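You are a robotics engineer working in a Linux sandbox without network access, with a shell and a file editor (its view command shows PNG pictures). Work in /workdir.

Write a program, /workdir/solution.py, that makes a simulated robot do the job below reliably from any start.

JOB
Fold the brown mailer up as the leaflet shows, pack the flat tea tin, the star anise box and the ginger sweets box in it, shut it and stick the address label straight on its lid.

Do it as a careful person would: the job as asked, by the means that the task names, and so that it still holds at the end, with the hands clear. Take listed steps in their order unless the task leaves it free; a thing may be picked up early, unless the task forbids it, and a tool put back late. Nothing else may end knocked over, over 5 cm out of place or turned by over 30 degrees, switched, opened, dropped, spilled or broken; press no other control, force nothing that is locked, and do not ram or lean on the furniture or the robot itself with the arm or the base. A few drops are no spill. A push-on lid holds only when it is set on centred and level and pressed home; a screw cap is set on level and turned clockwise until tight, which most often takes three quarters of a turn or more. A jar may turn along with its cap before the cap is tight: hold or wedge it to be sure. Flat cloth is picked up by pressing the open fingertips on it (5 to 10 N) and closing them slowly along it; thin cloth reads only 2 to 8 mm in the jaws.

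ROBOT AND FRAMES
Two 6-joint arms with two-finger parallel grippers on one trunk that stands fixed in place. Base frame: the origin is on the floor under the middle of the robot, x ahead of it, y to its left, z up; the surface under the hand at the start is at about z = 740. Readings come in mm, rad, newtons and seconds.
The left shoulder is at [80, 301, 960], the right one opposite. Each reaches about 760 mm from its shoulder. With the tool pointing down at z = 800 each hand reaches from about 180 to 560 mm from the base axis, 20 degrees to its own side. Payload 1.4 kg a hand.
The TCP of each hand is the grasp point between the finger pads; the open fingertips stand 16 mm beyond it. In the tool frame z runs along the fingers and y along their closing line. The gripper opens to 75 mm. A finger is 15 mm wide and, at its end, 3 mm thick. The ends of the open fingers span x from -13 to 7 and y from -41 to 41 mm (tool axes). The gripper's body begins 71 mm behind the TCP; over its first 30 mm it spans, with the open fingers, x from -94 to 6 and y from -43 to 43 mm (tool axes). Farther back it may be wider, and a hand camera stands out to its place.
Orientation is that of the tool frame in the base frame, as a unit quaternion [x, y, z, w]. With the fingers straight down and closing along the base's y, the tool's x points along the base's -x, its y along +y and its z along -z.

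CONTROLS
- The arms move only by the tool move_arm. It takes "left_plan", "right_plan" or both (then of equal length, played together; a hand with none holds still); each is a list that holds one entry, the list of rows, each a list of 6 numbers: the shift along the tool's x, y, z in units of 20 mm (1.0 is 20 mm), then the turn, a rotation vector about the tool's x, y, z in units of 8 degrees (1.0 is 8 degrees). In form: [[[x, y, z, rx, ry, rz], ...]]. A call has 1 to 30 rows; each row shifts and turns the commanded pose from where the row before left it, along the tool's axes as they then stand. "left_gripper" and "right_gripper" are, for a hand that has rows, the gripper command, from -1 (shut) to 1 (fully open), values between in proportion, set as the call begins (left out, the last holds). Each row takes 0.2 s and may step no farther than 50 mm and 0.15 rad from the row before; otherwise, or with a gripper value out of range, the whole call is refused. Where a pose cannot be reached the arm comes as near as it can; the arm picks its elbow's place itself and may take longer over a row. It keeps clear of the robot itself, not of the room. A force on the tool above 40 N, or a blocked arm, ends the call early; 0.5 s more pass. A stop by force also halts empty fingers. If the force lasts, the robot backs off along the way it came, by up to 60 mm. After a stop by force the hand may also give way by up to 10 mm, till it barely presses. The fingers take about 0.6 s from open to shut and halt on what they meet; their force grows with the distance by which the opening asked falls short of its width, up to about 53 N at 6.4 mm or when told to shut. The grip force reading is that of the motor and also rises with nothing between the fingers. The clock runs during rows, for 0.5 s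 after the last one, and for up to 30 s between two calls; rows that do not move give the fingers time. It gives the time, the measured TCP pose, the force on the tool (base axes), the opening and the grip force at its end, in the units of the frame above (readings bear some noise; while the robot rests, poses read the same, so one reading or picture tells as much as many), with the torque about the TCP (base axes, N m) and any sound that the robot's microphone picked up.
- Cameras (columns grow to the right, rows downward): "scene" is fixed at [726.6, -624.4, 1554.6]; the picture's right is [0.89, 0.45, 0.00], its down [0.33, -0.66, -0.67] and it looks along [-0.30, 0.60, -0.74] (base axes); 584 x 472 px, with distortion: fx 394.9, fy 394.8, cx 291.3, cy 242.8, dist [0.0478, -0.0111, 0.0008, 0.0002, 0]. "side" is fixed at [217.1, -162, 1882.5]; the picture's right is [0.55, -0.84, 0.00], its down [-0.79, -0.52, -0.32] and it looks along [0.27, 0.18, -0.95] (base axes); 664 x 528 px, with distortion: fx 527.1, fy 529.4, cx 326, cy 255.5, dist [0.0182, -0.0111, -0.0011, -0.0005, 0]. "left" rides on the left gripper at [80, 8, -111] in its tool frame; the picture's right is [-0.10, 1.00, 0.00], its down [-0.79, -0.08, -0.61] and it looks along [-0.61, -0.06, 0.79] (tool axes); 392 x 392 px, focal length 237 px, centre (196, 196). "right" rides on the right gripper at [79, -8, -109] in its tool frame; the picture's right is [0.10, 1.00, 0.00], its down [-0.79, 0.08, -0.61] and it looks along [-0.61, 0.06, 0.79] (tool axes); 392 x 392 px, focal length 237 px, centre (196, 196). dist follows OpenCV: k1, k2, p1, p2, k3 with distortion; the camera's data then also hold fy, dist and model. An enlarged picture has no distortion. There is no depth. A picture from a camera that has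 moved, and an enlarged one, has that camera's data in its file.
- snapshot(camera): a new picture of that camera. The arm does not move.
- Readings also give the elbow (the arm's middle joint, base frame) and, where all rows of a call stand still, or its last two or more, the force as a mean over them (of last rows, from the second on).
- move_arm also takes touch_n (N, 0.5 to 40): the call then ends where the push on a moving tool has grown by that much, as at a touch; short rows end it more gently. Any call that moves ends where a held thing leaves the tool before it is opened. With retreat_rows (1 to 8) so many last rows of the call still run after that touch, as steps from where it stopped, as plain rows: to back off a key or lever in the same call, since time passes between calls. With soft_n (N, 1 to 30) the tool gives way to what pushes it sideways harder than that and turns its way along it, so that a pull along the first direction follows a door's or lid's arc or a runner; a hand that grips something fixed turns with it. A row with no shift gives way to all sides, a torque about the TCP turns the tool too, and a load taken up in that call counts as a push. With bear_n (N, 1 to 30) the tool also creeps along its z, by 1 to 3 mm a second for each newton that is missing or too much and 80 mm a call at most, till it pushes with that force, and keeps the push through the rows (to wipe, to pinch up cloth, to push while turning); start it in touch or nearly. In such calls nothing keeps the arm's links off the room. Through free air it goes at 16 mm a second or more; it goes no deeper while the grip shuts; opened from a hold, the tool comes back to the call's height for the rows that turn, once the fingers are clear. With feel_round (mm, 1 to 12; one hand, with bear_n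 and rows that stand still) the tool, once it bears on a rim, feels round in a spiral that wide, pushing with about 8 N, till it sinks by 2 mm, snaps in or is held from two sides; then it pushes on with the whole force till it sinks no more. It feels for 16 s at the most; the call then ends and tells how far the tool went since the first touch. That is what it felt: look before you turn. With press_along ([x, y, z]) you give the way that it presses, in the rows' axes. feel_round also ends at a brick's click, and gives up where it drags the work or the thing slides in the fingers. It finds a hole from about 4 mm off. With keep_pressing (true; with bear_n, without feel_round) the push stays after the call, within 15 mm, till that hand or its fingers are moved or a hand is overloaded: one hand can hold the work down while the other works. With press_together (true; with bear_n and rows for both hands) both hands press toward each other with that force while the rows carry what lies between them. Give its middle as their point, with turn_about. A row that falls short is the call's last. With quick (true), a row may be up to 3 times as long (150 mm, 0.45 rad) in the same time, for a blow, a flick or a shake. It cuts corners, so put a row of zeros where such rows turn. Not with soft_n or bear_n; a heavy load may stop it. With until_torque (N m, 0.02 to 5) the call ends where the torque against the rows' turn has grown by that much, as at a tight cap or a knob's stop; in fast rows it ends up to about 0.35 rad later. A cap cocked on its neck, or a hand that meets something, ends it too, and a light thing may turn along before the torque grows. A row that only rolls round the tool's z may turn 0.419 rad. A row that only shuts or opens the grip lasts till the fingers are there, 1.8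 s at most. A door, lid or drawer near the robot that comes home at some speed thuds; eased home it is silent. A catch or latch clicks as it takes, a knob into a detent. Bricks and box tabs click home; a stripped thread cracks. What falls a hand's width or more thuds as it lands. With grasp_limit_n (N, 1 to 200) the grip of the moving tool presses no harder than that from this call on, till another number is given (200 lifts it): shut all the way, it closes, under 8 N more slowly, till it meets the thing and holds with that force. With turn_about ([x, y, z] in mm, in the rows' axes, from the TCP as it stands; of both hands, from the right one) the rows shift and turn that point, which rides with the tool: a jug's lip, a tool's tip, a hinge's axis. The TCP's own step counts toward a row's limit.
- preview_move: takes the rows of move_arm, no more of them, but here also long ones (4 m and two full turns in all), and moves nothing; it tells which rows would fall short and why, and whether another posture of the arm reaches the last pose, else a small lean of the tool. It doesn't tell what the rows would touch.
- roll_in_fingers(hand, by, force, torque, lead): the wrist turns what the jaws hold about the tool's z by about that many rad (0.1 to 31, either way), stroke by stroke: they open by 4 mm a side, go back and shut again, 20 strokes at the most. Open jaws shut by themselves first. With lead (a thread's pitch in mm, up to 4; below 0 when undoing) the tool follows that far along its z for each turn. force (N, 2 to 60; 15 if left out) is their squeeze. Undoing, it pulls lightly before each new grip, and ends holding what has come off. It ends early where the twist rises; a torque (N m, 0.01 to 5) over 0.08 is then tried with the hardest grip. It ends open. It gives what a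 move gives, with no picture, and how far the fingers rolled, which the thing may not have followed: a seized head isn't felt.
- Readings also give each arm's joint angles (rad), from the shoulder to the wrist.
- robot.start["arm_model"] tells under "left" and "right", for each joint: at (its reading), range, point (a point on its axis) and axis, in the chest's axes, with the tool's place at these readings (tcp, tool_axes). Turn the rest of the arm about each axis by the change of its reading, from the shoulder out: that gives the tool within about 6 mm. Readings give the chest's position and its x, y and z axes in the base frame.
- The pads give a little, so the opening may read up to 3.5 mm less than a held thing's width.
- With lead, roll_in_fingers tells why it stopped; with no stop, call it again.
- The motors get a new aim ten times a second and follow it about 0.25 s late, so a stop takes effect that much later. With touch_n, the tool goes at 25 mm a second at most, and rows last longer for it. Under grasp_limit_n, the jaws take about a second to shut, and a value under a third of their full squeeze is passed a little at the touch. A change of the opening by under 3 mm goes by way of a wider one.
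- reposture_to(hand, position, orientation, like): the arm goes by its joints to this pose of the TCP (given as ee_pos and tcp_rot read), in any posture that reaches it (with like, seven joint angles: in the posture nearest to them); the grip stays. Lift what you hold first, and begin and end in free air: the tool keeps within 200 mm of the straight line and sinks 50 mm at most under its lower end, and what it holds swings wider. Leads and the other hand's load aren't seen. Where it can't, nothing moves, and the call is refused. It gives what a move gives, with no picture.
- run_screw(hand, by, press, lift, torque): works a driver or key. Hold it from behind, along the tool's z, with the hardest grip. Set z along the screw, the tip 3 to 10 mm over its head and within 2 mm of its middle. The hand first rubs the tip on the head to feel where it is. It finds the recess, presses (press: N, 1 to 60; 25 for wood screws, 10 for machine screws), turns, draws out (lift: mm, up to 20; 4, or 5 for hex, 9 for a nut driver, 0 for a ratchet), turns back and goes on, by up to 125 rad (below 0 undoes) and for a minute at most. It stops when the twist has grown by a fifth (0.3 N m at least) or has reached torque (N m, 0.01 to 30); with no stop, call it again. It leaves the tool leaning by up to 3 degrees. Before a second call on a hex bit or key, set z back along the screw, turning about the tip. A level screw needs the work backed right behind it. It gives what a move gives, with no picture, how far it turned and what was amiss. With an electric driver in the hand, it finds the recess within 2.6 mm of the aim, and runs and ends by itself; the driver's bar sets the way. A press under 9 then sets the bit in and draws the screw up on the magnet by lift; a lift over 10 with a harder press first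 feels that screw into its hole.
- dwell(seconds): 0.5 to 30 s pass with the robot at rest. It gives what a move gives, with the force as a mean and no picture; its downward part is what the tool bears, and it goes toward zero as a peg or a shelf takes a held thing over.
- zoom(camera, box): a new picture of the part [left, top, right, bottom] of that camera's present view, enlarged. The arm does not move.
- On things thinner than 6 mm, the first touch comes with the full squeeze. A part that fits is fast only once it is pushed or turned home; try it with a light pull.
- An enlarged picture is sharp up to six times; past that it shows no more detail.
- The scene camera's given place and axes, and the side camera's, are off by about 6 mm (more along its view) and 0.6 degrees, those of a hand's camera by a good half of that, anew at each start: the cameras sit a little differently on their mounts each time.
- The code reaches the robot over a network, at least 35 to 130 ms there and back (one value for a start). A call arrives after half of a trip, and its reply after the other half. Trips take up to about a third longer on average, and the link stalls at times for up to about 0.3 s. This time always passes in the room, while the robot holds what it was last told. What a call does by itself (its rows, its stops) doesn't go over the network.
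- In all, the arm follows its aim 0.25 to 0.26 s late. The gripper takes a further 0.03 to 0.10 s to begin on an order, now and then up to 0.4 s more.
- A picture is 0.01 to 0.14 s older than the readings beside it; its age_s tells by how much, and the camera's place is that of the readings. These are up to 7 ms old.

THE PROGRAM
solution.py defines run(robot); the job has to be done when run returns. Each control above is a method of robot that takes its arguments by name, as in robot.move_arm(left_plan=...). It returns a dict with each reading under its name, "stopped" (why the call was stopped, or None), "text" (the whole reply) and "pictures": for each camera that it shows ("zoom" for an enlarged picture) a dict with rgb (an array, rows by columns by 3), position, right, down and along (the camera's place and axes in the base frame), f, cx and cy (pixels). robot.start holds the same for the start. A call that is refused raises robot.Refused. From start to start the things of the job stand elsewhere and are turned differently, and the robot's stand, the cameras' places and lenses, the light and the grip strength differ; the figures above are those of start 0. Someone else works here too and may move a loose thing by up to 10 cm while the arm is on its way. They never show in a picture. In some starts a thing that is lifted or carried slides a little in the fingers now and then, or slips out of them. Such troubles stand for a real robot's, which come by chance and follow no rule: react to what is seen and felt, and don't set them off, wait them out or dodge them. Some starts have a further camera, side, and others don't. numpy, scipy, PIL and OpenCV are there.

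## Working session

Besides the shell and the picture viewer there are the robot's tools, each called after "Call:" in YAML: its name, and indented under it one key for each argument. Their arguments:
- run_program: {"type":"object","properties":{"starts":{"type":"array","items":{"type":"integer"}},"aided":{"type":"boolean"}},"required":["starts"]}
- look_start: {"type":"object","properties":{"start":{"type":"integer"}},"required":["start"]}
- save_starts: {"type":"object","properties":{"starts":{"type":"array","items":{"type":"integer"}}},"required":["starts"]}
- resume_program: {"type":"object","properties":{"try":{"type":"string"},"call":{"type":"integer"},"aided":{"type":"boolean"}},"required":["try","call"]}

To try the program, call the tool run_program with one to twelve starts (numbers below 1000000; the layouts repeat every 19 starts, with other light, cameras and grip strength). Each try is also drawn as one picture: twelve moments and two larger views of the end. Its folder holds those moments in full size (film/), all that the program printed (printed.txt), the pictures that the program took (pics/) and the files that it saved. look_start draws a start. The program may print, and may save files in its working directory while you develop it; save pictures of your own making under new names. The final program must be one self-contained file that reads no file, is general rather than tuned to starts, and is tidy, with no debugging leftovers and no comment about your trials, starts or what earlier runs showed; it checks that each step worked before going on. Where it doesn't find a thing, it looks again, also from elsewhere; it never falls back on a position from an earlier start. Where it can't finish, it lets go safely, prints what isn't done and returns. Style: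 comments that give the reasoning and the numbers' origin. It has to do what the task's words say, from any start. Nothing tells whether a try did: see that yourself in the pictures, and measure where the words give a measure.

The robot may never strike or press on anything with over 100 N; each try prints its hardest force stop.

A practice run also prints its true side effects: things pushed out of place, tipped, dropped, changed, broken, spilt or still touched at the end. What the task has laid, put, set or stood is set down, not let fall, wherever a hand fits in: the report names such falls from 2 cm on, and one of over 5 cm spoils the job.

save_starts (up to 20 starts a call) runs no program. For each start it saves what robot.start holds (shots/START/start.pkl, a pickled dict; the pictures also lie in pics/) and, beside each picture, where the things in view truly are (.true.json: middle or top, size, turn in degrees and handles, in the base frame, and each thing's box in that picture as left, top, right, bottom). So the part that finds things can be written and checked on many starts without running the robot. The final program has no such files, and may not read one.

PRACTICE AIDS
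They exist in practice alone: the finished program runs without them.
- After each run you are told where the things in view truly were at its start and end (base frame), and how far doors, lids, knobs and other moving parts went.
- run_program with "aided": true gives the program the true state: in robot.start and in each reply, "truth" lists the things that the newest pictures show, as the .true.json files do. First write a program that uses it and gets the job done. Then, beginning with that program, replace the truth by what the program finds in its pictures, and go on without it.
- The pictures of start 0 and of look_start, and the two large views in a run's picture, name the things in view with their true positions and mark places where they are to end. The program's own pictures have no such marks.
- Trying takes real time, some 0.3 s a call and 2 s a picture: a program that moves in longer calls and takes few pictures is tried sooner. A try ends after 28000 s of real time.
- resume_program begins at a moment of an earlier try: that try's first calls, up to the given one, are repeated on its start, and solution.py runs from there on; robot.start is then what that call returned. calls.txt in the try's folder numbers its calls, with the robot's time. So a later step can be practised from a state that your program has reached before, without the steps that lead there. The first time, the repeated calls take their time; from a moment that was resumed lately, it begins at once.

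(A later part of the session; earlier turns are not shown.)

View /workdir/v/m0.png

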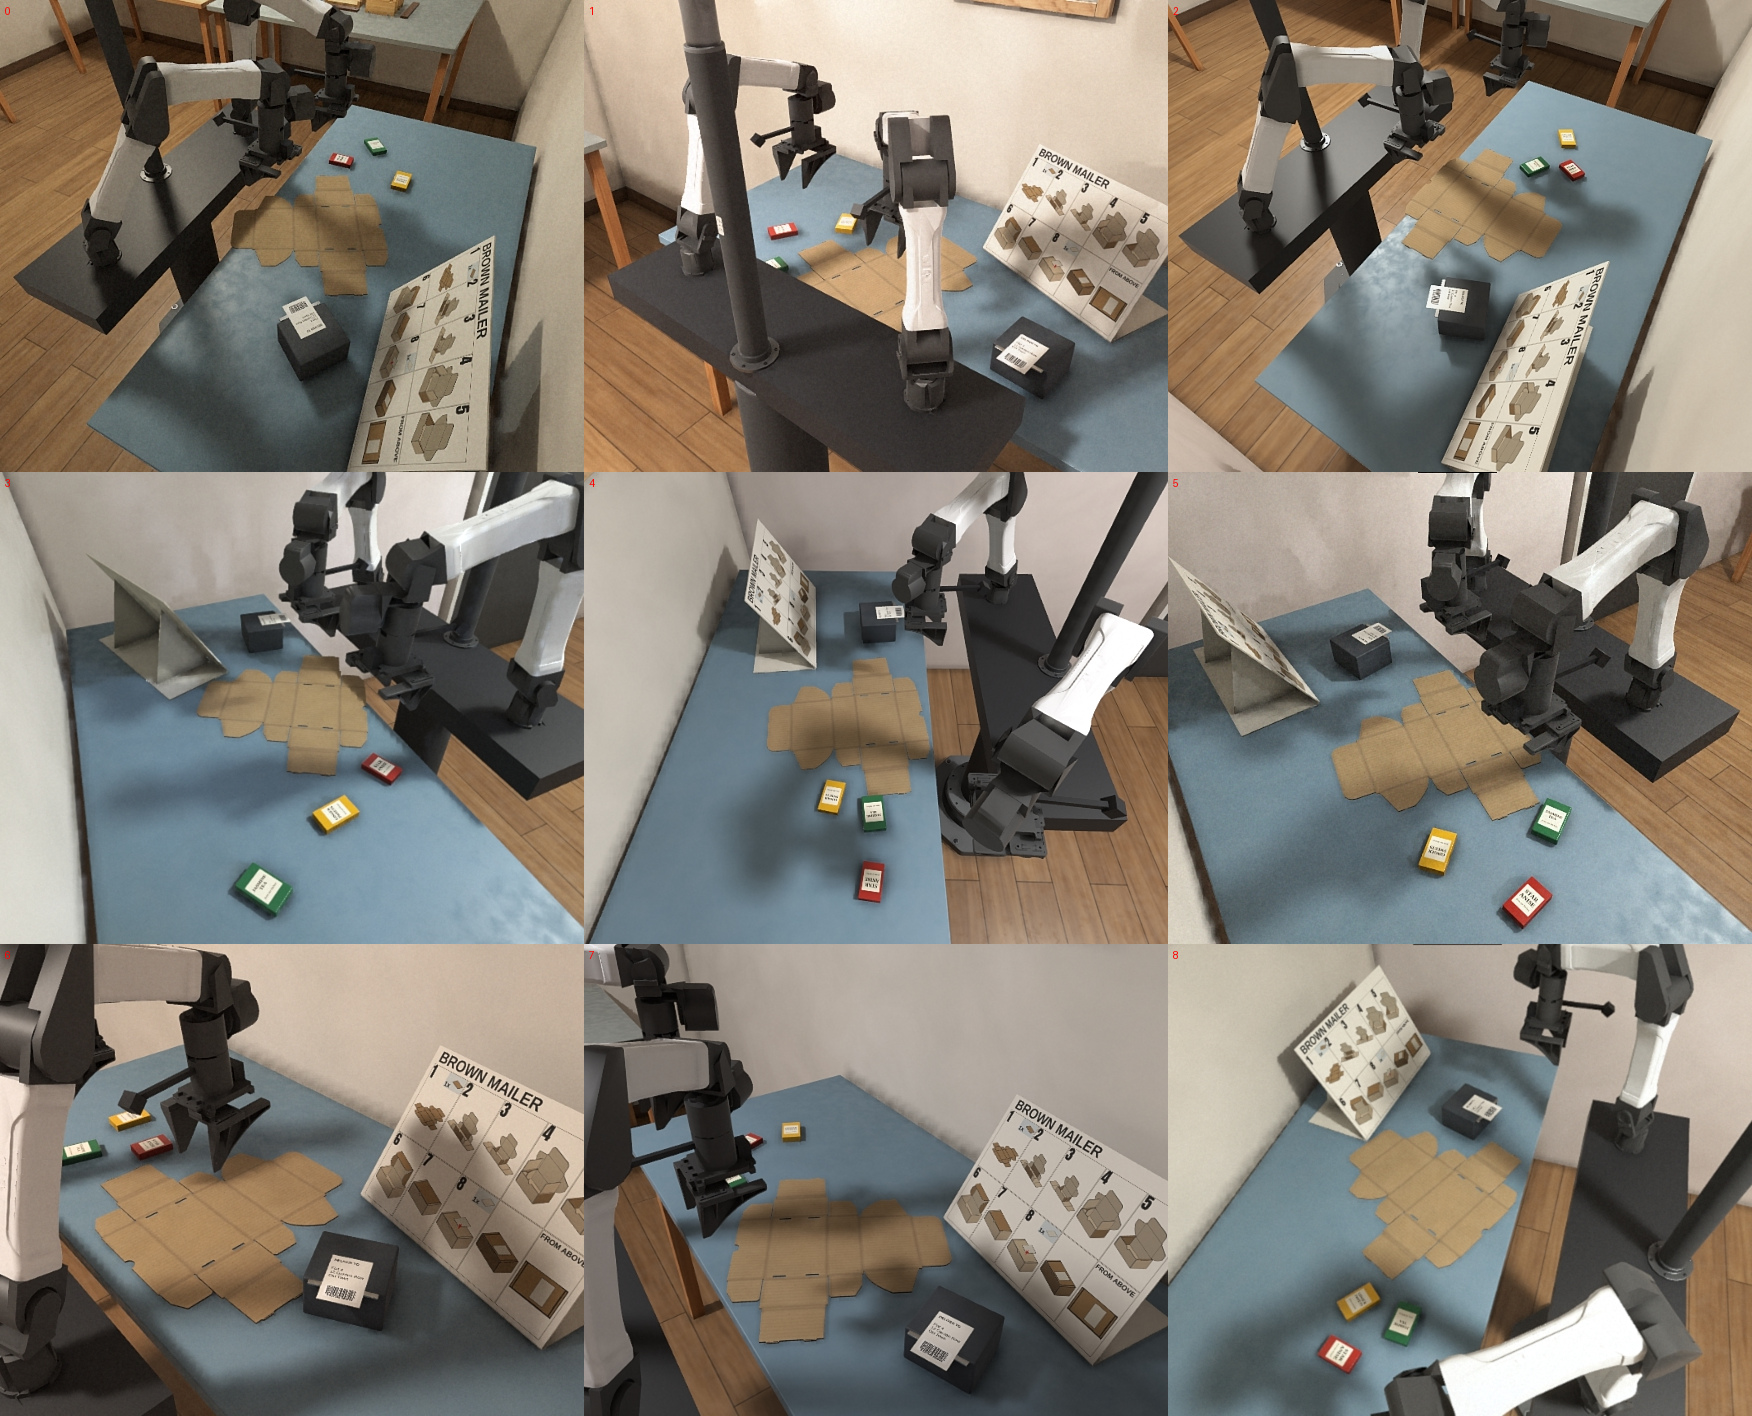

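View /workdir/v/m1.png

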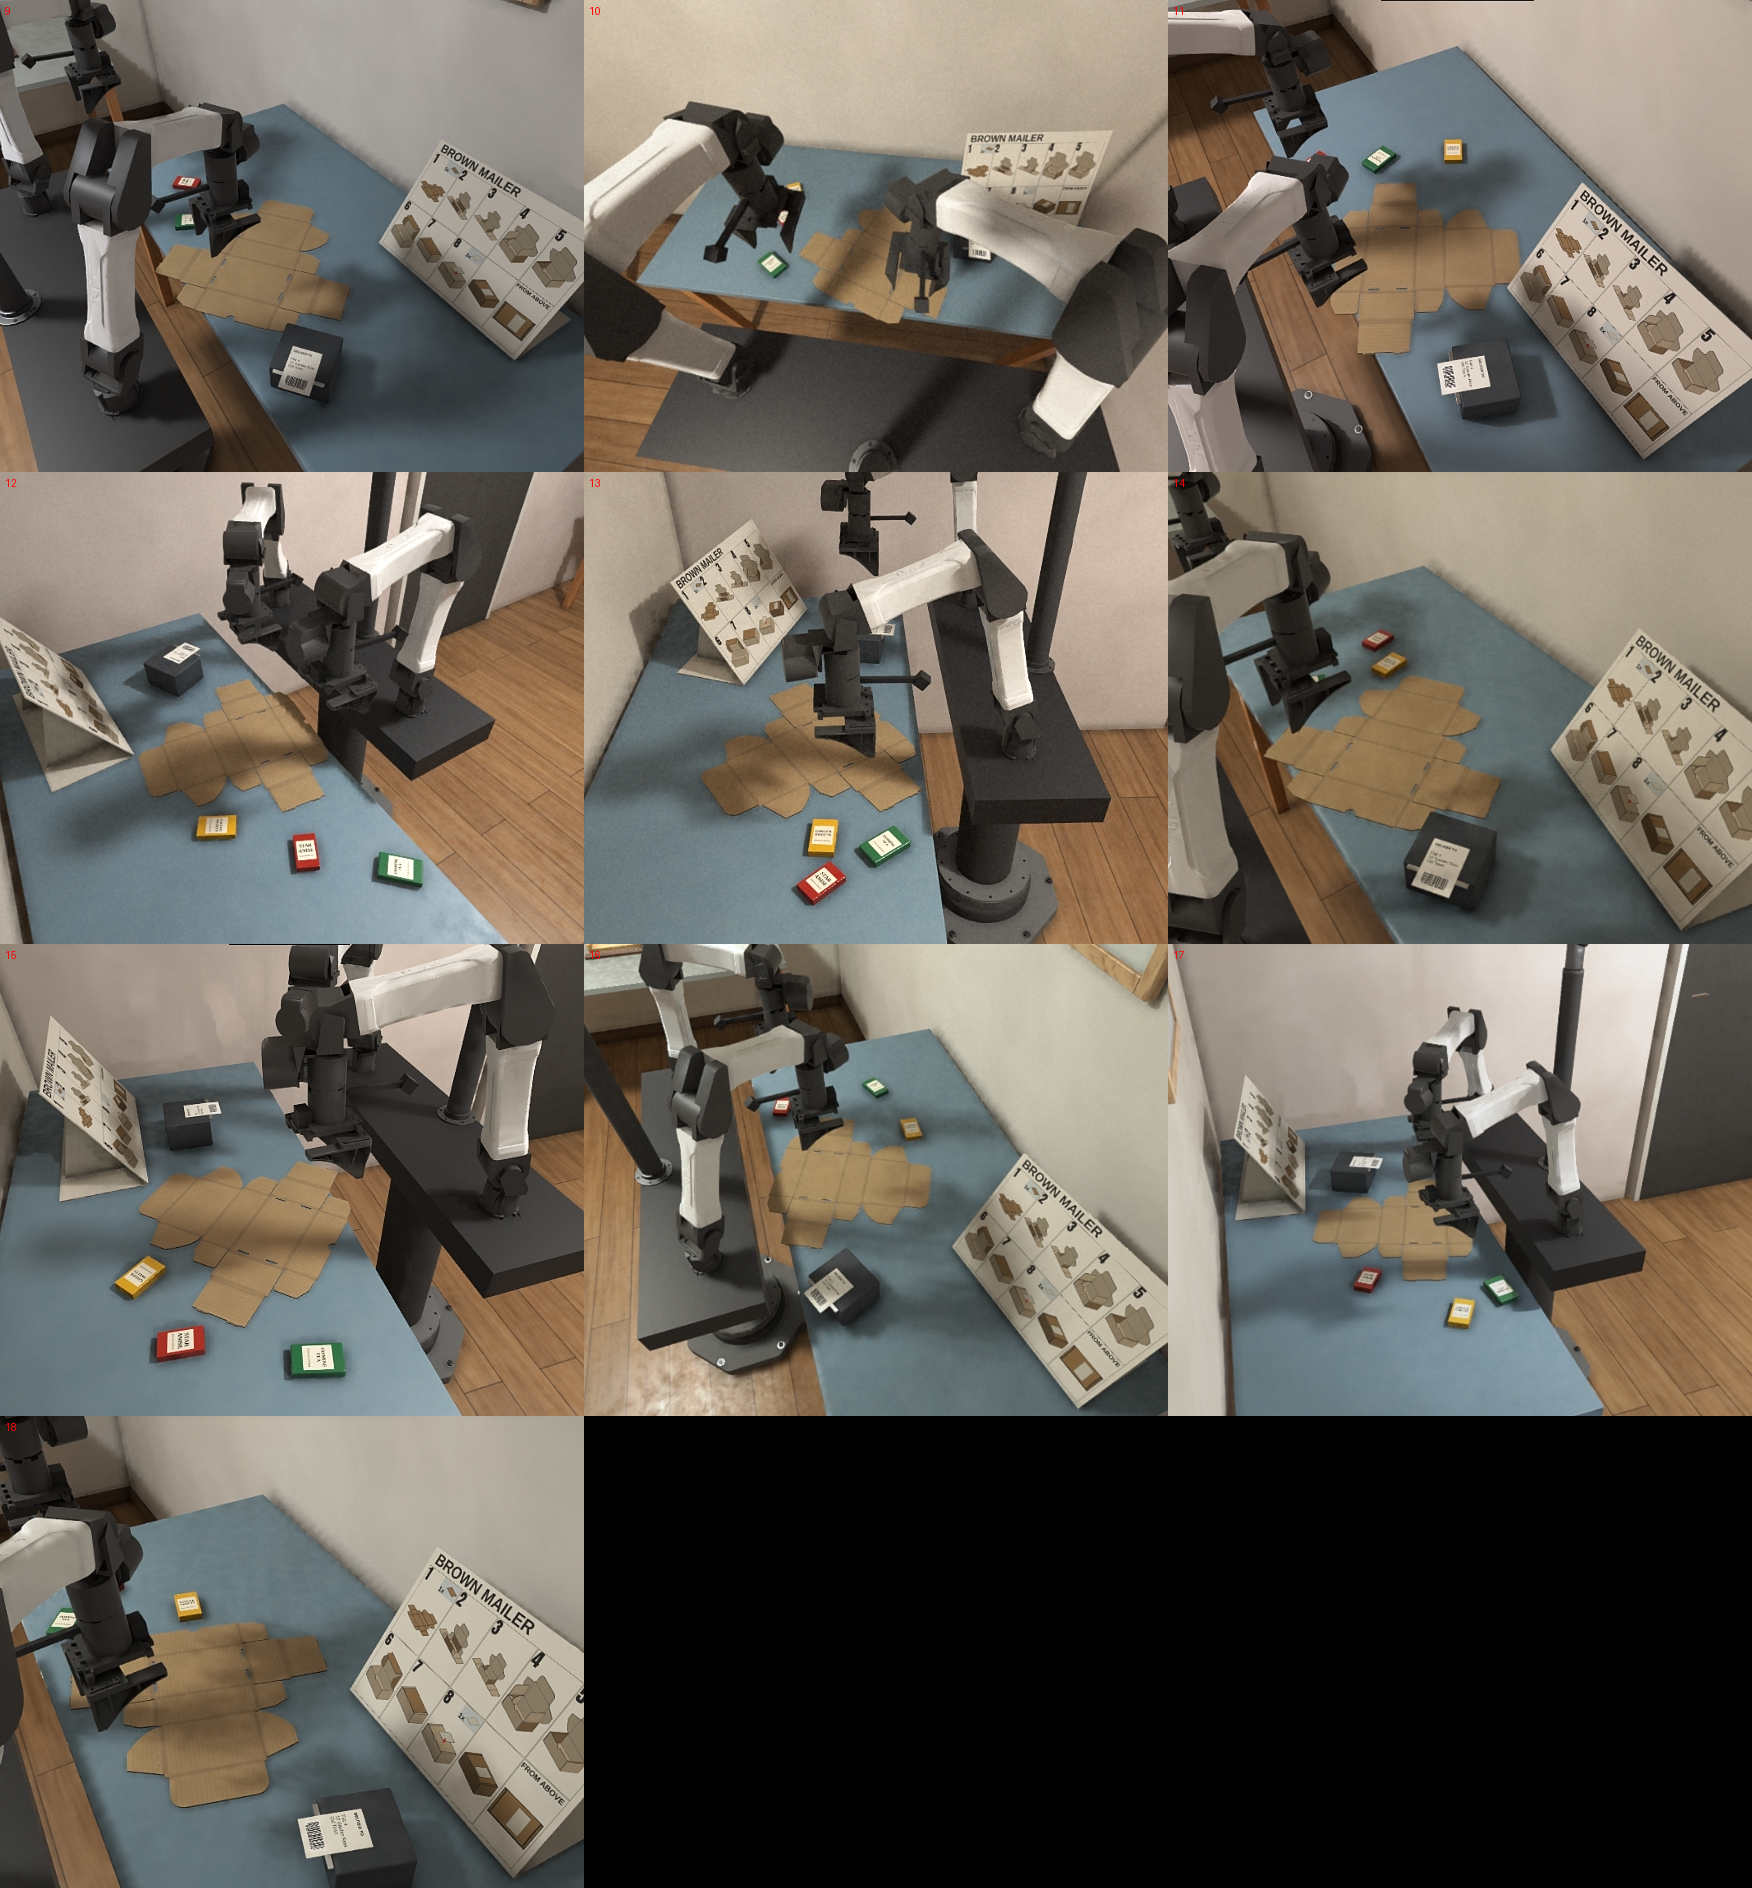

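```bash
cd /workdir && cat > tr.py <<'E'
import json,glob,pickle,numpy as np
def truth(i):
    T={}
    for f in glob.glob(f'shots/{i}/pics/*.true.json'):
        for t in json.load(open(f))['things']: T[t['name']]=t
    return T
if __name__=='__main__':
  for i in range(19):
    T=truth(i)
    s=pickle.load(open(f'shots/{i}/start.pkl','rb'))
    print(i,' | '.join(f"{n[:6]} {T[n]['centre']} {T[n]['size']} {T[n]['yaw']}" for n in ['brown mailer','flat tea tin','star anise box','ginger sweets box','address label'] if n in T).replace('.0',''))
    print('    ',s['left_ee_pos'],s['right_ee_pos'],s['chest position'],s['chest axes'][0],len(T))
  for n,t in truth(15).items(): print(t)
E
python3 tr.py
cat > solution.py <<'E'
def run(robot):
    robot.zoom(camera='scene', box=[335,180,584,472])
    robot.zoom(camera='scene', box=[370,200,470,290])
    robot.zoom(camera='scene', box=[420,250,520,350])
    robot.zoom(camera='scene', box=[470,300,570,400])
    robot.zoom(camera='scene', box=[340,250,440,350])
    robot.zoom(camera='scene', box=[385,310,485,410])
    robot.zoom(camera='scene', box=[430,360,530,460])
    robot.zoom(camera='scene', box=[260,330,360,430])
    robot.zoom(camera='scene', box=[140,170,360,370])
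E
```

```text
0 brown  [465, 142, 741] [186, 118, 3] 118 | flat t [429, 566, 748] [52, 85, 17] 43 | star a [354, 437, 748] [46, 75, 16] 95 | ginger [568, 418, 748] [48, 80, 16] -177 | addres [527, -213, 815] [60, 90, 0] -126
     [317.6, 313.8, 956.0] [271.0, 38.9, 956.0] [0.0, -0.1, 959.9] [1.0, 0.0, 0.0] 16
1 brown  [340, 54, 741] [186, 118, 3] -105 | flat t [249, 297, 748] [52, 85, 17] 73 | star a [394, 399, 748] [46, 75, 16] 59 | ginger [534, 285, 748] [48, 80, 16] 117 | addres [298, -366, 815] [60, 90, 0] -94
     [361.2, 300.6, 955.4] [268.8, -53.4, 955.7] [-0.0, 0.0, 959.9] [1.0, 0.0, 0.0] 16
2 brown  [387, 133, 741] [186, 118, 3] -91 | flat t [520, 370, 748] [52, 85, 17] -29 | star a [628, 419, 748] [46, 75, 16] 61 | ginger [554, 556, 748] [48, 80, 16] 32 | addres [559, -215, 815] [60, 90, 0] -67
     [331.8, 408.5, 955.6] [271.7, 27.0, 955.9] [0.0, -0.0, 959.9] [1.0, 0.0, 0.0] 16
3 brown  [358, -37, 741] [186, 118, 3] -121 | flat t [668, 366, 748] [52, 85, 17] -148 | star a [334, 222, 748] [46, 75, 16] -156 | ginger [485, 286, 748] [48, 80, 16] -82 | addres [328, -390, 815] [60, 90, 0] -99
     [326.1, 221.9, 955.6] [326.1, -74.0, 955.8] [0.1, -0.1, 960.0] [1.0, 0.0004, 0.0] 16
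4 brown  [428, 95, 741] [186, 118, 3] -82 | flat t [436, 382, 748] [52, 85, 17] 7 | star a [437, 534, 748] [46, 75, 16] -7 | ginger [537, 342, 748] [48, 80, 16] -10 | addres [394, -282, 815] [60, 90, 0] -84
     [185.1, 530.2, 1003.5] [272.0, -24.9, 955.7] [0.1, 0.0, 960.1] [1.0, 0.0004, 0.0] 16
5 brown  [351, 77, 741] [186, 118, 3] -101 | flat t [357, 367, 748] [52, 85, 17] 117 | star a [500, 462, 748] [46, 75, 16] 99 | ginger [573, 297, 748] [48, 80, 16] -51 | addres [387, -320, 815] [60, 90, 0] -79
     [359.8, 317.1, 955.5] [272.9, -11.7, 955.7] [0.0, -0.2, 960.0] [1.0, 0.0, 0.0] 16
6 brown  [403, -96, 741] [186, 118, 3] -89 | flat t [365, 266, 748] [52, 85, 17] -105 | star a [488, 184, 748] [46, 75, 16] -97 | ginger [514, 320, 748] [48, 80, 16] -96 | addres [457, -408, 815] [60, 90, 0] -60
     [305.9, 135.7, 955.2] [378.2, -184.8, 955.7] [-0.1, -0.0, 959.8] [1.0, 0.0, 0.0] 16
7 brown  [458, 29, 741] [186, 118, 3] -120 | flat t [430, 321, 748] [52, 85, 17] -175 | star a [531, 455, 748] [46, 75, 16] 111 | ginger [657, 446, 748] [48, 80, 16] -27 | addres [506, -357, 815] [60, 90, 0] -69
     [277.3, 186.4, 1026.9] [269.1, -49.1, 955.6] [-0.1, 0.0, 959.9] [1.0, 0.0, 0.0] 16
8 brown  [456, -78, 741] [186, 118, 3] -116 | flat t [448, 245, 748] [52, 85, 17] -2 | star a [548, 341, 748] [46, 75, 16] 79 | ginger [558, 229, 748] [48, 80, 16] 142 | addres [445, -363, 815] [60, 90, 0] -108
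     [251.4, 475.3, 984.9] [270.3, -447.2, 982.3] [-0.3, -0.1, 959.8] [1.0, 0.0004, 0.0] 13
9 brown  [420, -100, 741] [186, 118, 3] -52 | flat t [385, 172, 748] [52, 85, 17] -117 | star a [449, 340, 748] [46, 75, 16] 46 | ginger [513, 213, 748] [48, 80, 16] 125 | addres [355, -408, 815] [60, 90, 0] -52
     [260.8, 465.3, 1012.8] [312.3, -119.4, 955.9] [0.1, 0.0, 960.1] [1.0, 0.0004, 0.0] 16
10 brown  [408, 74, 741] [186, 118, 3] -109 | flat t [385, 384, 748] [52, 85, 17] -34 | star a [574, 407, 748] [46, 75, 16] 133 | ginger [701, 406, 748] [48, 80, 16] -62 | addres [501, -246, 815] [60, 90, 0] -93
     [294.6, 262.4, 1027.4] [271.3, -38.5, 956.0] [-0.0, 0.1, 959.9] [1.0, 0.0004, 0.0] 16
11 brown  [459, 90, 742] [186, 118, 3] -118 | flat t [569, 395, 748] [52, 85, 17] 111 | star a [414, 466, 748] [46, 75, 16] 112 | ginger [760, 323, 748] [48, 80, 16] -29 | addres [452, -264, 815] [60, 90, 0] -110
     [347.9, 344.0, 955.7] [272.0, -32.0, 955.3] [0.0, -0.1, 959.9] [1.0, 0.0004, 0.0] 16
12 brown  [344, 92, 741] [186, 118, 3] -97 | flat t [301, 560, 748] [52, 85, 17] -135 | star a [436, 432, 748] [46, 75, 16] 154 | ginger [563, 283, 748] [48, 80, 16] 60 | addres [409, -266, 815] [60, 90, 0] -65
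     [244.8, 309.7, 988.3] [272.2, 28.3, 980.5] [-0.0, -0.2, 959.9] [1.0, 0.0004, 0.0] 16
13 brown  [415, 121, 741] [186, 118, 3] -56 | flat t [324, 440, 748] [52, 85, 17] 125 | star a [439, 518, 748] [46, 75, 16] 131 | ginger [440, 415, 748] [48, 80, 16] 176 | addres [313, -247, 815] [60, 90, 0] -99
     [349.4, 365.2, 955.4] [314.9, -349.2, 952.6] [-0.0, 0.0, 960.0] [1.0, 0.0, 0.0] 16
14 brown  [430, -9, 741] [186, 118, 3] -54 | flat t [415, 314, 748] [52, 85, 17] 75 | star a [641, 397, 748] [46, 75, 16] 110 | ginger [612, 283, 748] [48, 80, 16] -71 | addres [379, -316, 815] [60, 90, 0] -55
     [279.4, 573.4, 956.4] [266.4, -61.3, 1000.7] [-0.0, 0.0, 960.0] [1.0, 0.0004, 0.0] 16
15 brown  [434, 121, 741] [186, 118, 3] -132 | flat t [455, 430, 748] [52, 85, 17] 75 | star a [658, 333, 748] [46, 75, 16] 83 | ginger [711, 170, 748] [48, 80, 16] -53 | addres [513, -286, 815] [60, 90, 0] -93
     [328.1, 222.2, 977.0] [272.5, -18.8, 982.6] [-0.1, -0.0, 960.0] [1.0, 0.0, 0.0] 16
16 brown  [362, -35, 741] [186, 118, 3] -116 | flat t [620, 282, 748] [52, 85, 17] 18 | star a [306, 282, 748] [46, 75, 16] 158 | ginger [665, 58, 748] [48, 80, 16] -6 | addres [294, -424, 815] [60, 90, 0] -66
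     [290.3, 164.2, 1008.9] [319.1, -99.1, 976.3] [-0.1, -0.0, 960.2] [1.0, 0.0, 0.0] 16
17 brown  [348, 15, 741] [186, 118, 3] -107 | flat t [253, 345, 748] [52, 85, 17] 9 | star a [552, 203, 748] [46, 75, 16] 147 | ginger [369, 388, 748] [48, 80, 16] 150 | addres [456, -252, 815] [60, 90, 0] -115
     [336.3, 320.7, 955.8] [272.6, -11.1, 976.2] [-0.2, 0.1, 960.0] [1.0, 0.0004, 0.0] 16
18 brown  [496, 230, 741] [186, 118, 3] 164 | flat t [309, 488, 748] [52, 85, 17] -35 | star a [415, 584, 748] [46, 75, 16] 31 | ginger [548, 422, 748] [48, 80, 16] -14 | addres [504, -234, 815] [60, 90, 0] -108
     [265.3, 340.2, 1026.6] [273.3, 14.3, 955.8] [-0.1, 0.0, 960.1] [1.0, 0.0, 0.0] 16
{'name': 'brown mailer', 'centre': [434.0, 121.0, 741.0], 'size': [186.0, 118.0, 3.0], 'yaw': -132.0, 'tilt': 0, 'foot_top_z': [740.0, 743.0], 'box': [64, 107, 200, 217]}
{'name': 'flat tea tin', 'centre': [455.0, 430.0, 748.0], 'size': [52.0, 85.0, 17.0], 'yaw': 75.0, 'tilt': 0, 'foot_top_z': [740.0, 757.0], 'box': [295, 134, 349, 186]}
{'name': 'brown mailer inside', 'top': [437.0, 118.0, 743.0], 'size': [142.0, 91.0], 'yaw': -132.0}
{'name': 'star anise box', 'centre': [658.0, 333.0, 748.0], 'size': [46.0, 75.0, 16.0], 'yaw': 83.0, 'tilt': 0, 'foot_top_z': [740.0, 756.0], 'box': [243, 234, 268, 264]}
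{'name': 'ginger sweets box', 'centre': [711.0, 170.0, 748.0], 'size': [48.0, 80.0, 16.0], 'yaw': -53.0, 'tilt': 0, 'foot_top_z': [740.0, 756.0], 'box': [166, 258, 205, 287]}
{'name': 'address label', 'centre': [513.0, -286.0, 815.0], 'size': [60.0, 90.0, 0.0], 'yaw': -93.0, 'tilt': 0, 'foot_top_z': [814.0, 816.0]}
{'name': 'brown mailer right inner wall', 'centre': [298.0, -30.0, 741.0], 'handles': [[281.0, -50.0, 741.0]], 'moves': 'turns', 'axis': [-0.74, 0.67, 0.0], 'pivot': [321.0, -5.0, 741.0], 'now': 0.0, 'shut_open': [90.0, 0.0], 'box': [0, 56, 33, 143]}
{'name': 'brown mailer front wall', 'centre': [364.0, 183.0, 741.0], 'moves': 'turns', 'axis': [0.67, 0.74, 0.0], 'pivot': [390.0, 160.0, 741.0], 'now': 0.0, 'shut_open': [90.0, 0.0], 'box': [94, 63, 225, 172]}
{'name': 'brown mailer right wall top', 'centre': [323.0, -3.0, 741.0], 'moves': 'turns', 'axis': [-0.74, 0.67, 0.0], 'pivot': [325.0, 0.0, 741.0], 'now': -0.0, 'shut_open': [90.0, 0.0], 'box': [12, 74, 38, 146]}
{'name': 'brown mailer right outer wall', 'centre': [348.0, 26.0, 741.0], 'moves': 'turns', 'axis': [-0.74, 0.67, 0.0], 'pivot': [371.0, 51.0, 741.0], 'now': -0.0, 'shut_open': [90.0, 0.0], 'box': [16, 74, 92, 170]}
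{'name': 'brown mailer left front ear', 'centre': [443.0, 269.0, 741.0], 'handles': [[459.0, 282.0, 741.0]], 'moves': 'turns', 'axis': [0.74, -0.67, 0.0], 'pivot': [424.0, 251.0, 741.0], 'now': -0.0, 'shut_open': [90.0, 0.0], 'box': [200, 141, 243, 184]}
{'name': 'brown mailer right front ear', 'centre': [287.0, 96.0, 741.0], 'handles': [[277.0, 78.0, 741.0]], 'moves': 'turns', 'axis': [-0.74, 0.67, 0.0], 'pivot': [304.0, 117.0, 741.0], 'now': -0.0, 'shut_open': [90.0, 0.0], 'box': [55, 47, 114, 107]}
{'name': 'brown mailer right back ear', 'centre': [425.0, -27.0, 741.0], 'handles': [[408.0, -40.0, 741.0]], 'moves': 'turns', 'axis': [-0.74, 0.67, 0.0], 'pivot': [444.0, -9.0, 741.0], 'now': 0.0, 'shut_open': [90.0, 0.0], 'box': [21, 155, 65, 198]}
{'name': 'brown mailer left outer wall', 'centre': [519.0, 216.0, 741.0], 'moves': 'turns', 'axis': [0.74, -0.67, 0.0], 'pivot': [496.0, 190.0, 741.0], 'now': -0.0, 'shut_open': [90.0, 0.0], 'box': [164, 172, 232, 232]}
{'name': 'brown mailer left wall top', 'centre': [544.0, 244.0, 741.0], 'moves': 'turns', 'axis': [0.74, -0.67, 0.0], 'pivot': [542.0, 242.0, 741.0], 'now': 0.0, 'shut_open': [90.0, 0.0], 'box': [194, 192, 232, 232]}
{'name': 'brown mailer right lid wing', 'centre': [500.0, -83.0, 741.0], 'handles': [[491.0, -111.0, 741.0]], 'moves': 'turns', 'axis': [-0.74, 0.67, 0.0], 'pivot': [516.0, -63.0, 741.0], 'now': 0.0, 'shut_open': [90.0, 0.0], 'box': [8, 199, 57, 238]}
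```

Call:
run_program:
  starts: [11]
  aided: true

```text
start 11: the program ran to its end; ended at 1 s after 9 calls; force stops 0; side effects: none; picture: runs/002_start11/film.png
truly, at the start (base frame, mm): brown mailer middle [459.0, 90.0, 742.0], turned -118.0 degrees; flat tea tin middle [569.0, 395.0, 748.0], turned 111.0 degrees; brown mailer inside top [462.0, 89.0, 743.0], turned -118.0 degrees; star anise box middle [414.0, 466.0, 748.0], turned 112.0 degrees; ginger sweets box middle [760.0, 323.0, 748.0], turned -29.0 degrees; address label middle [452.0, -264.0, 815.0], turned -110.0 degrees; brown mailer right front ear middle [322.0, 32.0, 741.0], turned to 0.0 degrees (shut 90.0, open 0.0); brown mailer right inner wall middle [362.0, -88.0, 742.0], turned to 0.0 degrees (shut 90.0, open 0.0); brown mailer right wall top middle [380.0, -55.0, 742.0], turned to -0.0 degrees (shut 90.0, open 0.0); brown mailer right outer wall middle [398.0, -22.0, 742.0], turned to 0.0 degrees (shut 90.0, open 0.0); brown mailer left front ear middle [433.0, 237.0, 742.0], turned to 0.0 degrees (shut 90.0, open 0.0); brown mailer front wall middle [377.0, 135.0, 742.0], turned to 0.0 degrees (shut 90.0, open 0.0); brown mailer right back ear middle [484.0, -56.0, 742.0], turned to 0.0 degrees (shut 90.0, open 0.0); brown mailer left wall top middle [538.0, 236.0, 742.0], turned to 0.0 degrees (shut 90.0, open 0.0); brown mailer left inner wall middle [555.0, 269.0, 741.0], turned to 0.0 degrees (shut 90.0, open 0.0); brown mailer left outer wall middle [520.0, 203.0, 742.0], turned to -0.0 degrees (shut 90.0, open 0.0)
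truly, at the end (base frame, mm): brown mailer middle [459.0, 90.0, 742.0], turned -118.0 degrees; flat tea tin middle [569.0, 395.0, 748.0], turned 111.0 degrees; brown mailer inside top [462.0, 89.0, 743.0], turned -118.0 degrees; star anise box middle [414.0, 466.0, 748.0], turned 112.0 degrees; ginger sweets box middle [760.0, 323.0, 748.0], turned -29.0 degrees; address label middle [452.0, -264.0, 815.0], turned -110.0 degrees; brown mailer right front ear middle [322.0, 32.0, 741.0], turned to 0.0 degrees (shut 90.0, open 0.0); brown mailer right inner wall middle [362.0, -88.0, 742.0], turned to 0.0 degrees (shut 90.0, open 0.0); brown mailer right wall top middle [380.0, -55.0, 742.0], turned to -0.0 degrees (shut 90.0, open 0.0); brown mailer right outer wall middle [398.0, -22.0, 742.0], turned to 0.0 degrees (shut 90.0, open 0.0); brown mailer left front ear middle [433.0, 237.0, 742.0], turned to 0.0 degrees (shut 90.0, open 0.0); brown mailer front wall middle [377.0, 135.0, 742.0], turned to 0.0 degrees (shut 90.0, open 0.0); brown mailer right back ear middle [484.0, -56.0, 742.0], turned to 0.0 degrees (shut 90.0, open 0.0); brown mailer left wall top middle [538.0, 236.0, 742.0], turned to 0.0 degrees (shut 90.0, open 0.0); brown mailer left inner wall middle [555.0, 269.0, 741.0], turned to 0.0 degrees (shut 90.0, open 0.0); brown mailer left outer wall middle [520.0, 203.0, 742.0], turned to -0.0 degrees (shut 90.0, open 0.0)
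truly, parts that move: brown mailer right front ear turns from 90 (shut) to 0 (open) degrees: 0 at the start, 0 to 0 on the way, 0 at the end; brown mailer right inner wall turns from 90 (shut) to 0 (open) degrees: 0 at the start, 0 to 0 on the way, 0 at the end; brown mailer right wall top turns from 90 (shut) to 0 (open) degrees: -0 at the start, -0 to -0 on the way, -0 at the end; brown mailer right outer wall turns from 90 (shut) to 0 (open) degrees: 0 at the start, 0 to 0 on the way, 0 at the end; brown mailer left front ear turns from 90 (shut) to 0 (open) degrees: 0 at the start, 0 to 0 on the way, 0 at the end; brown mailer front wall turns from 90 (shut) to 0 (open) degrees: 0 at the start, 0 to 0 on the way, 0 at the end; brown mailer right back ear turns from 90 (shut) to 0 (open) degrees: 0 at the start, 0 to 0 on the way, 0 at the end; brown mailer left wall top turns from 90 (shut) to 0 (open) degrees: 0 at the start, 0 to 0 on the way, 0 at the end
```

```bash
cd /workdir && ls -R runs | head -60; cat runs/002_start11/calls.txt; cat runs/002_start11/pics/*1_zoom.json; file runs/002_start11/pics/*.png
```

```text
runs:
002_start11

runs/002_start11:
calls.txt
film
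film.png
pics
printed.txt
solution.py

runs/002_start11/film:
00_0s.png
01_0s.png
02_0s.png
03_0s.png
04_0s.png
05_0s.png
06_1s.png
07_1s.png
08_1s.png
09_1s.png
10_1s.png
11_1s.png

runs/002_start11/pics:
000_left.json
000_left.png
000_right.json
000_right.png
000_scene.json
000_scene.png
000_side.json
000_side.png
001_zoom.json
001_zoom.png
002_zoom.json
002_zoom.png
003_zoom.json
003_zoom.png
004_zoom.json
004_zoom.png
005_zoom.json
005_zoom.png
006_zoom.json
006_zoom.png
007_zoom.json
007_zoom.png
008_zoom.json
008_zoom.png
009_zoom.json
009_zoom.png
1 0.1 s zoom
2 0.2 s zoom
3 0.3 s zoom
4 0.5 s zoom
5 0.6 s zoom
6 0.7 s zoom
7 0.8 s zoom
8 1.0 s zoom
9 1.1 s zoom
{"position": [279.6, -544.5, 1687.2], "right": [0.8682, -0.4963, 0.0], "down": [-0.4, -0.6997, -0.592], "along": [0.2938, 0.5139, -0.806], "f": 791.4, "cx": 99.1, "cy": 102.8, "age_s": 0.076}bash: file: command not found
```

```bash
cd /workdir && cat > mont.py <<'E'
import sys
from PIL import Image, ImageDraw
def mont(files,out,cols=3,scale=1.0):
    ims=[Image.open(f).convert('RGB') for f in files]
    ims=[im.resize((int(im.width*scale),int(im.height*scale)),Image.LANCZOS) for im in ims]
    w=max(i.width for i in ims);h=max(i.height for i in ims)
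    W=Image.new('RGB',(w*min(cols,len(ims)),h*((len(ims)+cols-1)//cols)))
    for k,im in enumerate(ims):
        ImageDraw.Draw(im).text((3,3),files[k].split('/')[-1][:-4],fill=(255,0,255))
        W.paste(im,(w*(k%cols),h*(k//cols)))
    W.save(out); print(W.size)
if __name__=='__main__':
    mont(sys.argv[4:],sys.argv[1],int(sys.argv[2]),float(sys.argv[3]))
E
python3 mont.py v/a.png 3 1 runs/002_start11/pics/*zoom.png
```

```text
(1752, 1425)
```

View /workdir/v/a.png

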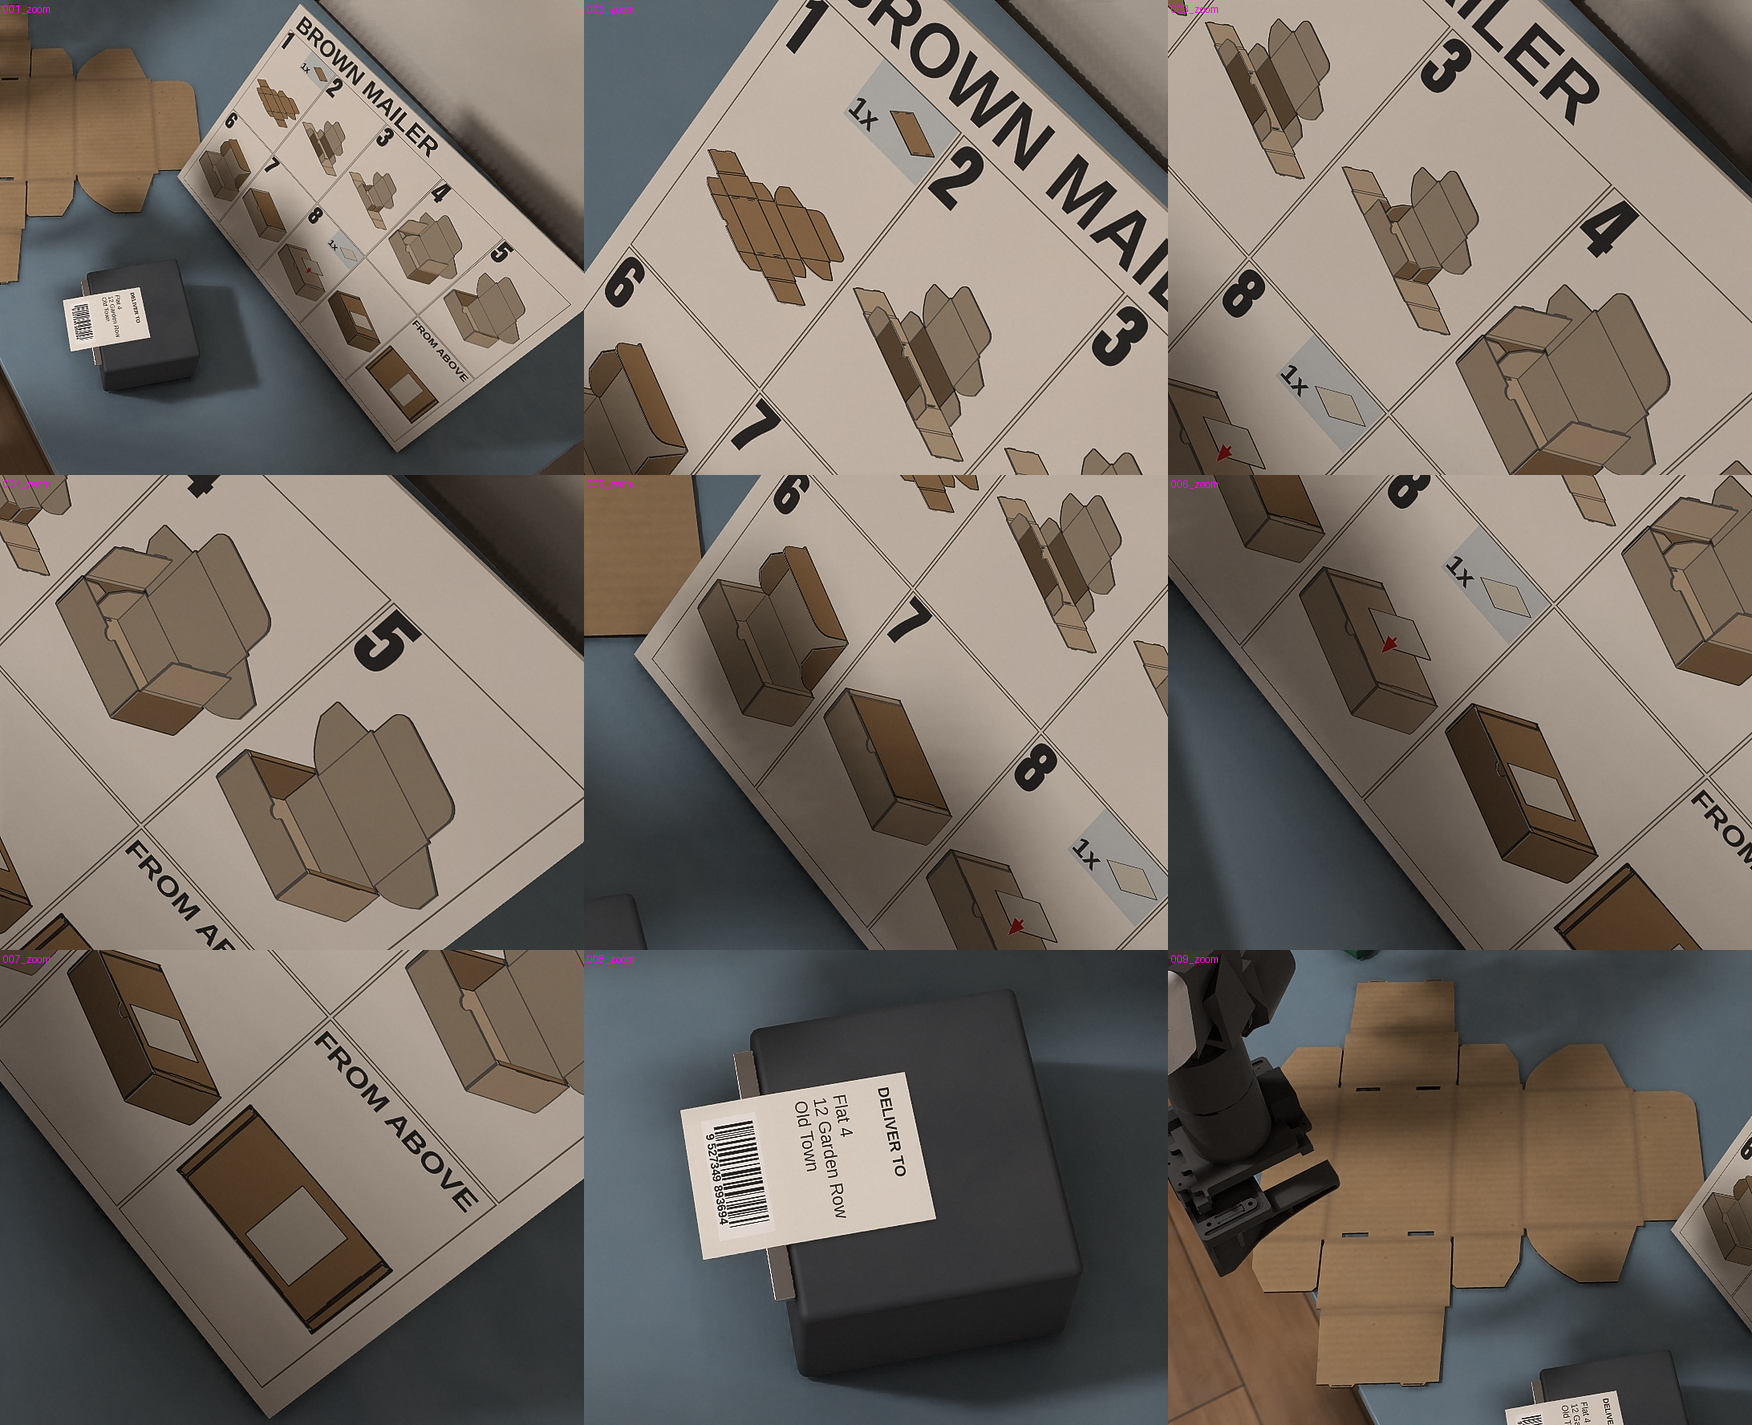

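```bash
cd /workdir && cat > geo0.py <<'E'
from tr import *
from collections import defaultdict
D=defaultdict(lambda:defaultdict(list))
for i in range(19):
    T=truth(i); m=T['brown mailer']; c=np.array(m['centre'][:2]); a=np.radians(m['yaw'])
    R=np.array([[np.cos(a),np.sin(a)],[-np.sin(a),np.cos(a)]])
    for n,t in T.items():
        if n.startswith('brown mailer '):
            for k in ('centre','pivot','top'):
                if k in t: D[n][k].append(np.r_[R@(np.array(t[k][:2])-c),t[k][2]])
            if 'handles' in t: D[n]['h'].append(np.r_[R@(np.array(t['handles'][0][:2])-c),0])
            if 'axis' in t: D[n]['ax'].append(R@np.array(t['axis'][:2]))
for n in sorted(D): print(n[13:],{k:np.round(np.mean(v,0),1).tolist() for k,v in D[n].items()})
E
python3 geo0.py
cat > rect.py <<'E'
import json,numpy as np,cv2
def cam(f):
    c=json.load(open(f+'.json')); c['rgb']=cv2.imread(f+'.png'); return c
d='runs/002_start11/pics/'
c1=cam(d+'001_zoom')
def K(c): return np.array([[c['f'],0,c['cx']],[0,c['f'],c['cy']],[0,0,1]])
c=c1
def ray(c,u,v): return np.array(c['along'])+(u-c['cx'])/c['f']*np.array(c['right'])+(v-c['cy'])/c['f']*np.array(c['down'])
def hit(c,u,v,z): r=ray(c,u,v); return np.array(c['position'])+r*(z-c['position'][2])/r[2]
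A=hit(c,178,178,742);B=hit(c,397,452,742); print(A,B,np.linalg.norm(A-B))
ex=(B-A)/np.linalg.norm(B-A); r=ray(c,300,4); P=np.array(c['position']); t=np.dot(A-P,ex)/np.dot(r,ex); C=P+t*r; print(C,np.linalg.norm(C-A))
ey=(A-C)/np.linalg.norm(A-C)
S=4
out=np.zeros((int(310*S),int(430*S),3),np.uint8)
for k in range(1,8):
    c=cam(d+f'00{k}_zoom'); R=np.array([c['right'],c['down'],c['along']])
    H=K(c)@R@np.c_[ex/S,ey/S,C-P]
    w=cv2.warpPerspective(c['rgb'],H,out.shape[1::-1],flags=cv2.WARP_INVERSE_MAP|cv2.INTER_CUBIC)
    m=cv2.erode(cv2.warpPerspective(np.ones(c['rgb'].shape[:2],np.uint8),H,out.shape[1::-1],flags=cv2.WARP_INVERSE_MAP),np.ones((7,7)))
    out[m>0]=w[m>0]
cv2.imwrite('v/a.png',np.clip(out*1.35,0,255))
E
python3 rect.py
```

```text
back wall {'centre': [0.0, 93.6, 741.0], 'pivot': [0.1, 59.1, 741.0], 'ax': [1.0, -0.0]}
front wall {'centre': [0.1, -93.2, 741.1], 'pivot': [0.1, -59.0, 741.1], 'ax': [-1.0, -0.0]}
inside {'top': [0.0, 4.1, 743.0]}
left back ear {'centre': [-116.2, 92.6, 741.0], 'pivot': [-89.5, 94.5, 741.0], 'h': [-136.6, 88.8, 0.0], 'ax': [0.0, 1.0]}
left front ear {'centre': [-116.3, -92.1, 741.1], 'pivot': [-89.8, -94.2, 741.1], 'h': [-136.9, -88.3, 0.0], 'ax': [-0.0, 1.0]}
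left inner wall {'centre': [-203.2, 0.0, 741.0], 'pivot': [-169.1, -0.1, 741.1], 'h': [-229.3, 0.1, 0.0], 'ax': [-0.0, 1.0]}
left lid wing {'centre': [-106.5, 186.7, 741.0], 'pivot': [-80.8, 184.7, 741.0], 'h': [-132.7, 198.2, 0.0], 'ax': [0.0, 1.0]}
left outer wall {'centre': [-127.8, -0.0, 741.1], 'pivot': [-93.2, 0.1, 741.1], 'ax': [0.0, 1.0]}
left wall top {'centre': [-165.8, -0.3, 741.1], 'pivot': [-162.4, -0.3, 741.1], 'ax': [-0.0, 1.0]}
lid {'centre': [1.2, 185.9, 741.0], 'pivot': [1.0, 128.3, 741.0], 'ax': [1.0, -0.0]}
right back ear {'centre': [116.4, 92.1, 741.1], 'pivot': [90.0, 94.2, 741.1], 'h': [137.0, 88.2, 0.0], 'ax': [-0.0, -1.0]}
right front ear {'centre': [116.5, -92.2, 741.0], 'pivot': [90.1, -94.2, 741.0], 'h': [137.0, -88.2, 0.0], 'ax': [0.0, -1.0]}
right inner wall {'centre': [203.1, 0.0, 741.1], 'pivot': [169.1, 0.1, 741.1], 'h': [229.4, 0.0, 0.0], 'ax': [-0.0, -1.0]}
right lid wing {'centre': [107.8, 185.6, 741.0], 'pivot': [81.9, 183.9, 741.0], 'h': [134.1, 197.2, 0.0], 'ax': [-0.0, -1.0]}
right outer wall {'centre': [128.0, 0.1, 741.1], 'pivot': [93.4, 0.1, 741.1], 'ax': [-0.0, -1.0]}
right wall top {'centre': [165.7, 0.1, 741.1], 'pivot': [162.5, 0.0, 741.1], 'ax': [-0.0, -1.0]}
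tuck flap {'centre': [1.7, 274.1, 741.0], 'pivot': [1.2, 242.8, 741.0], 'h': [1.9, 297.1, 0.0], 'ax': [1.0, -0.0]}
[ 654.88143915 -108.28543263  742.        ] [ 672.93599795 -528.25328176  742.        ] 420.35575575654804
[ 805.04392048 -101.82989716 1005.31431682] 303.1911512283107[ WARN:0@0.737] global loadsave.cpp:1063 imwrite_ Unsupported depth image for selected encoder is fallbacked to CV_8U.
```

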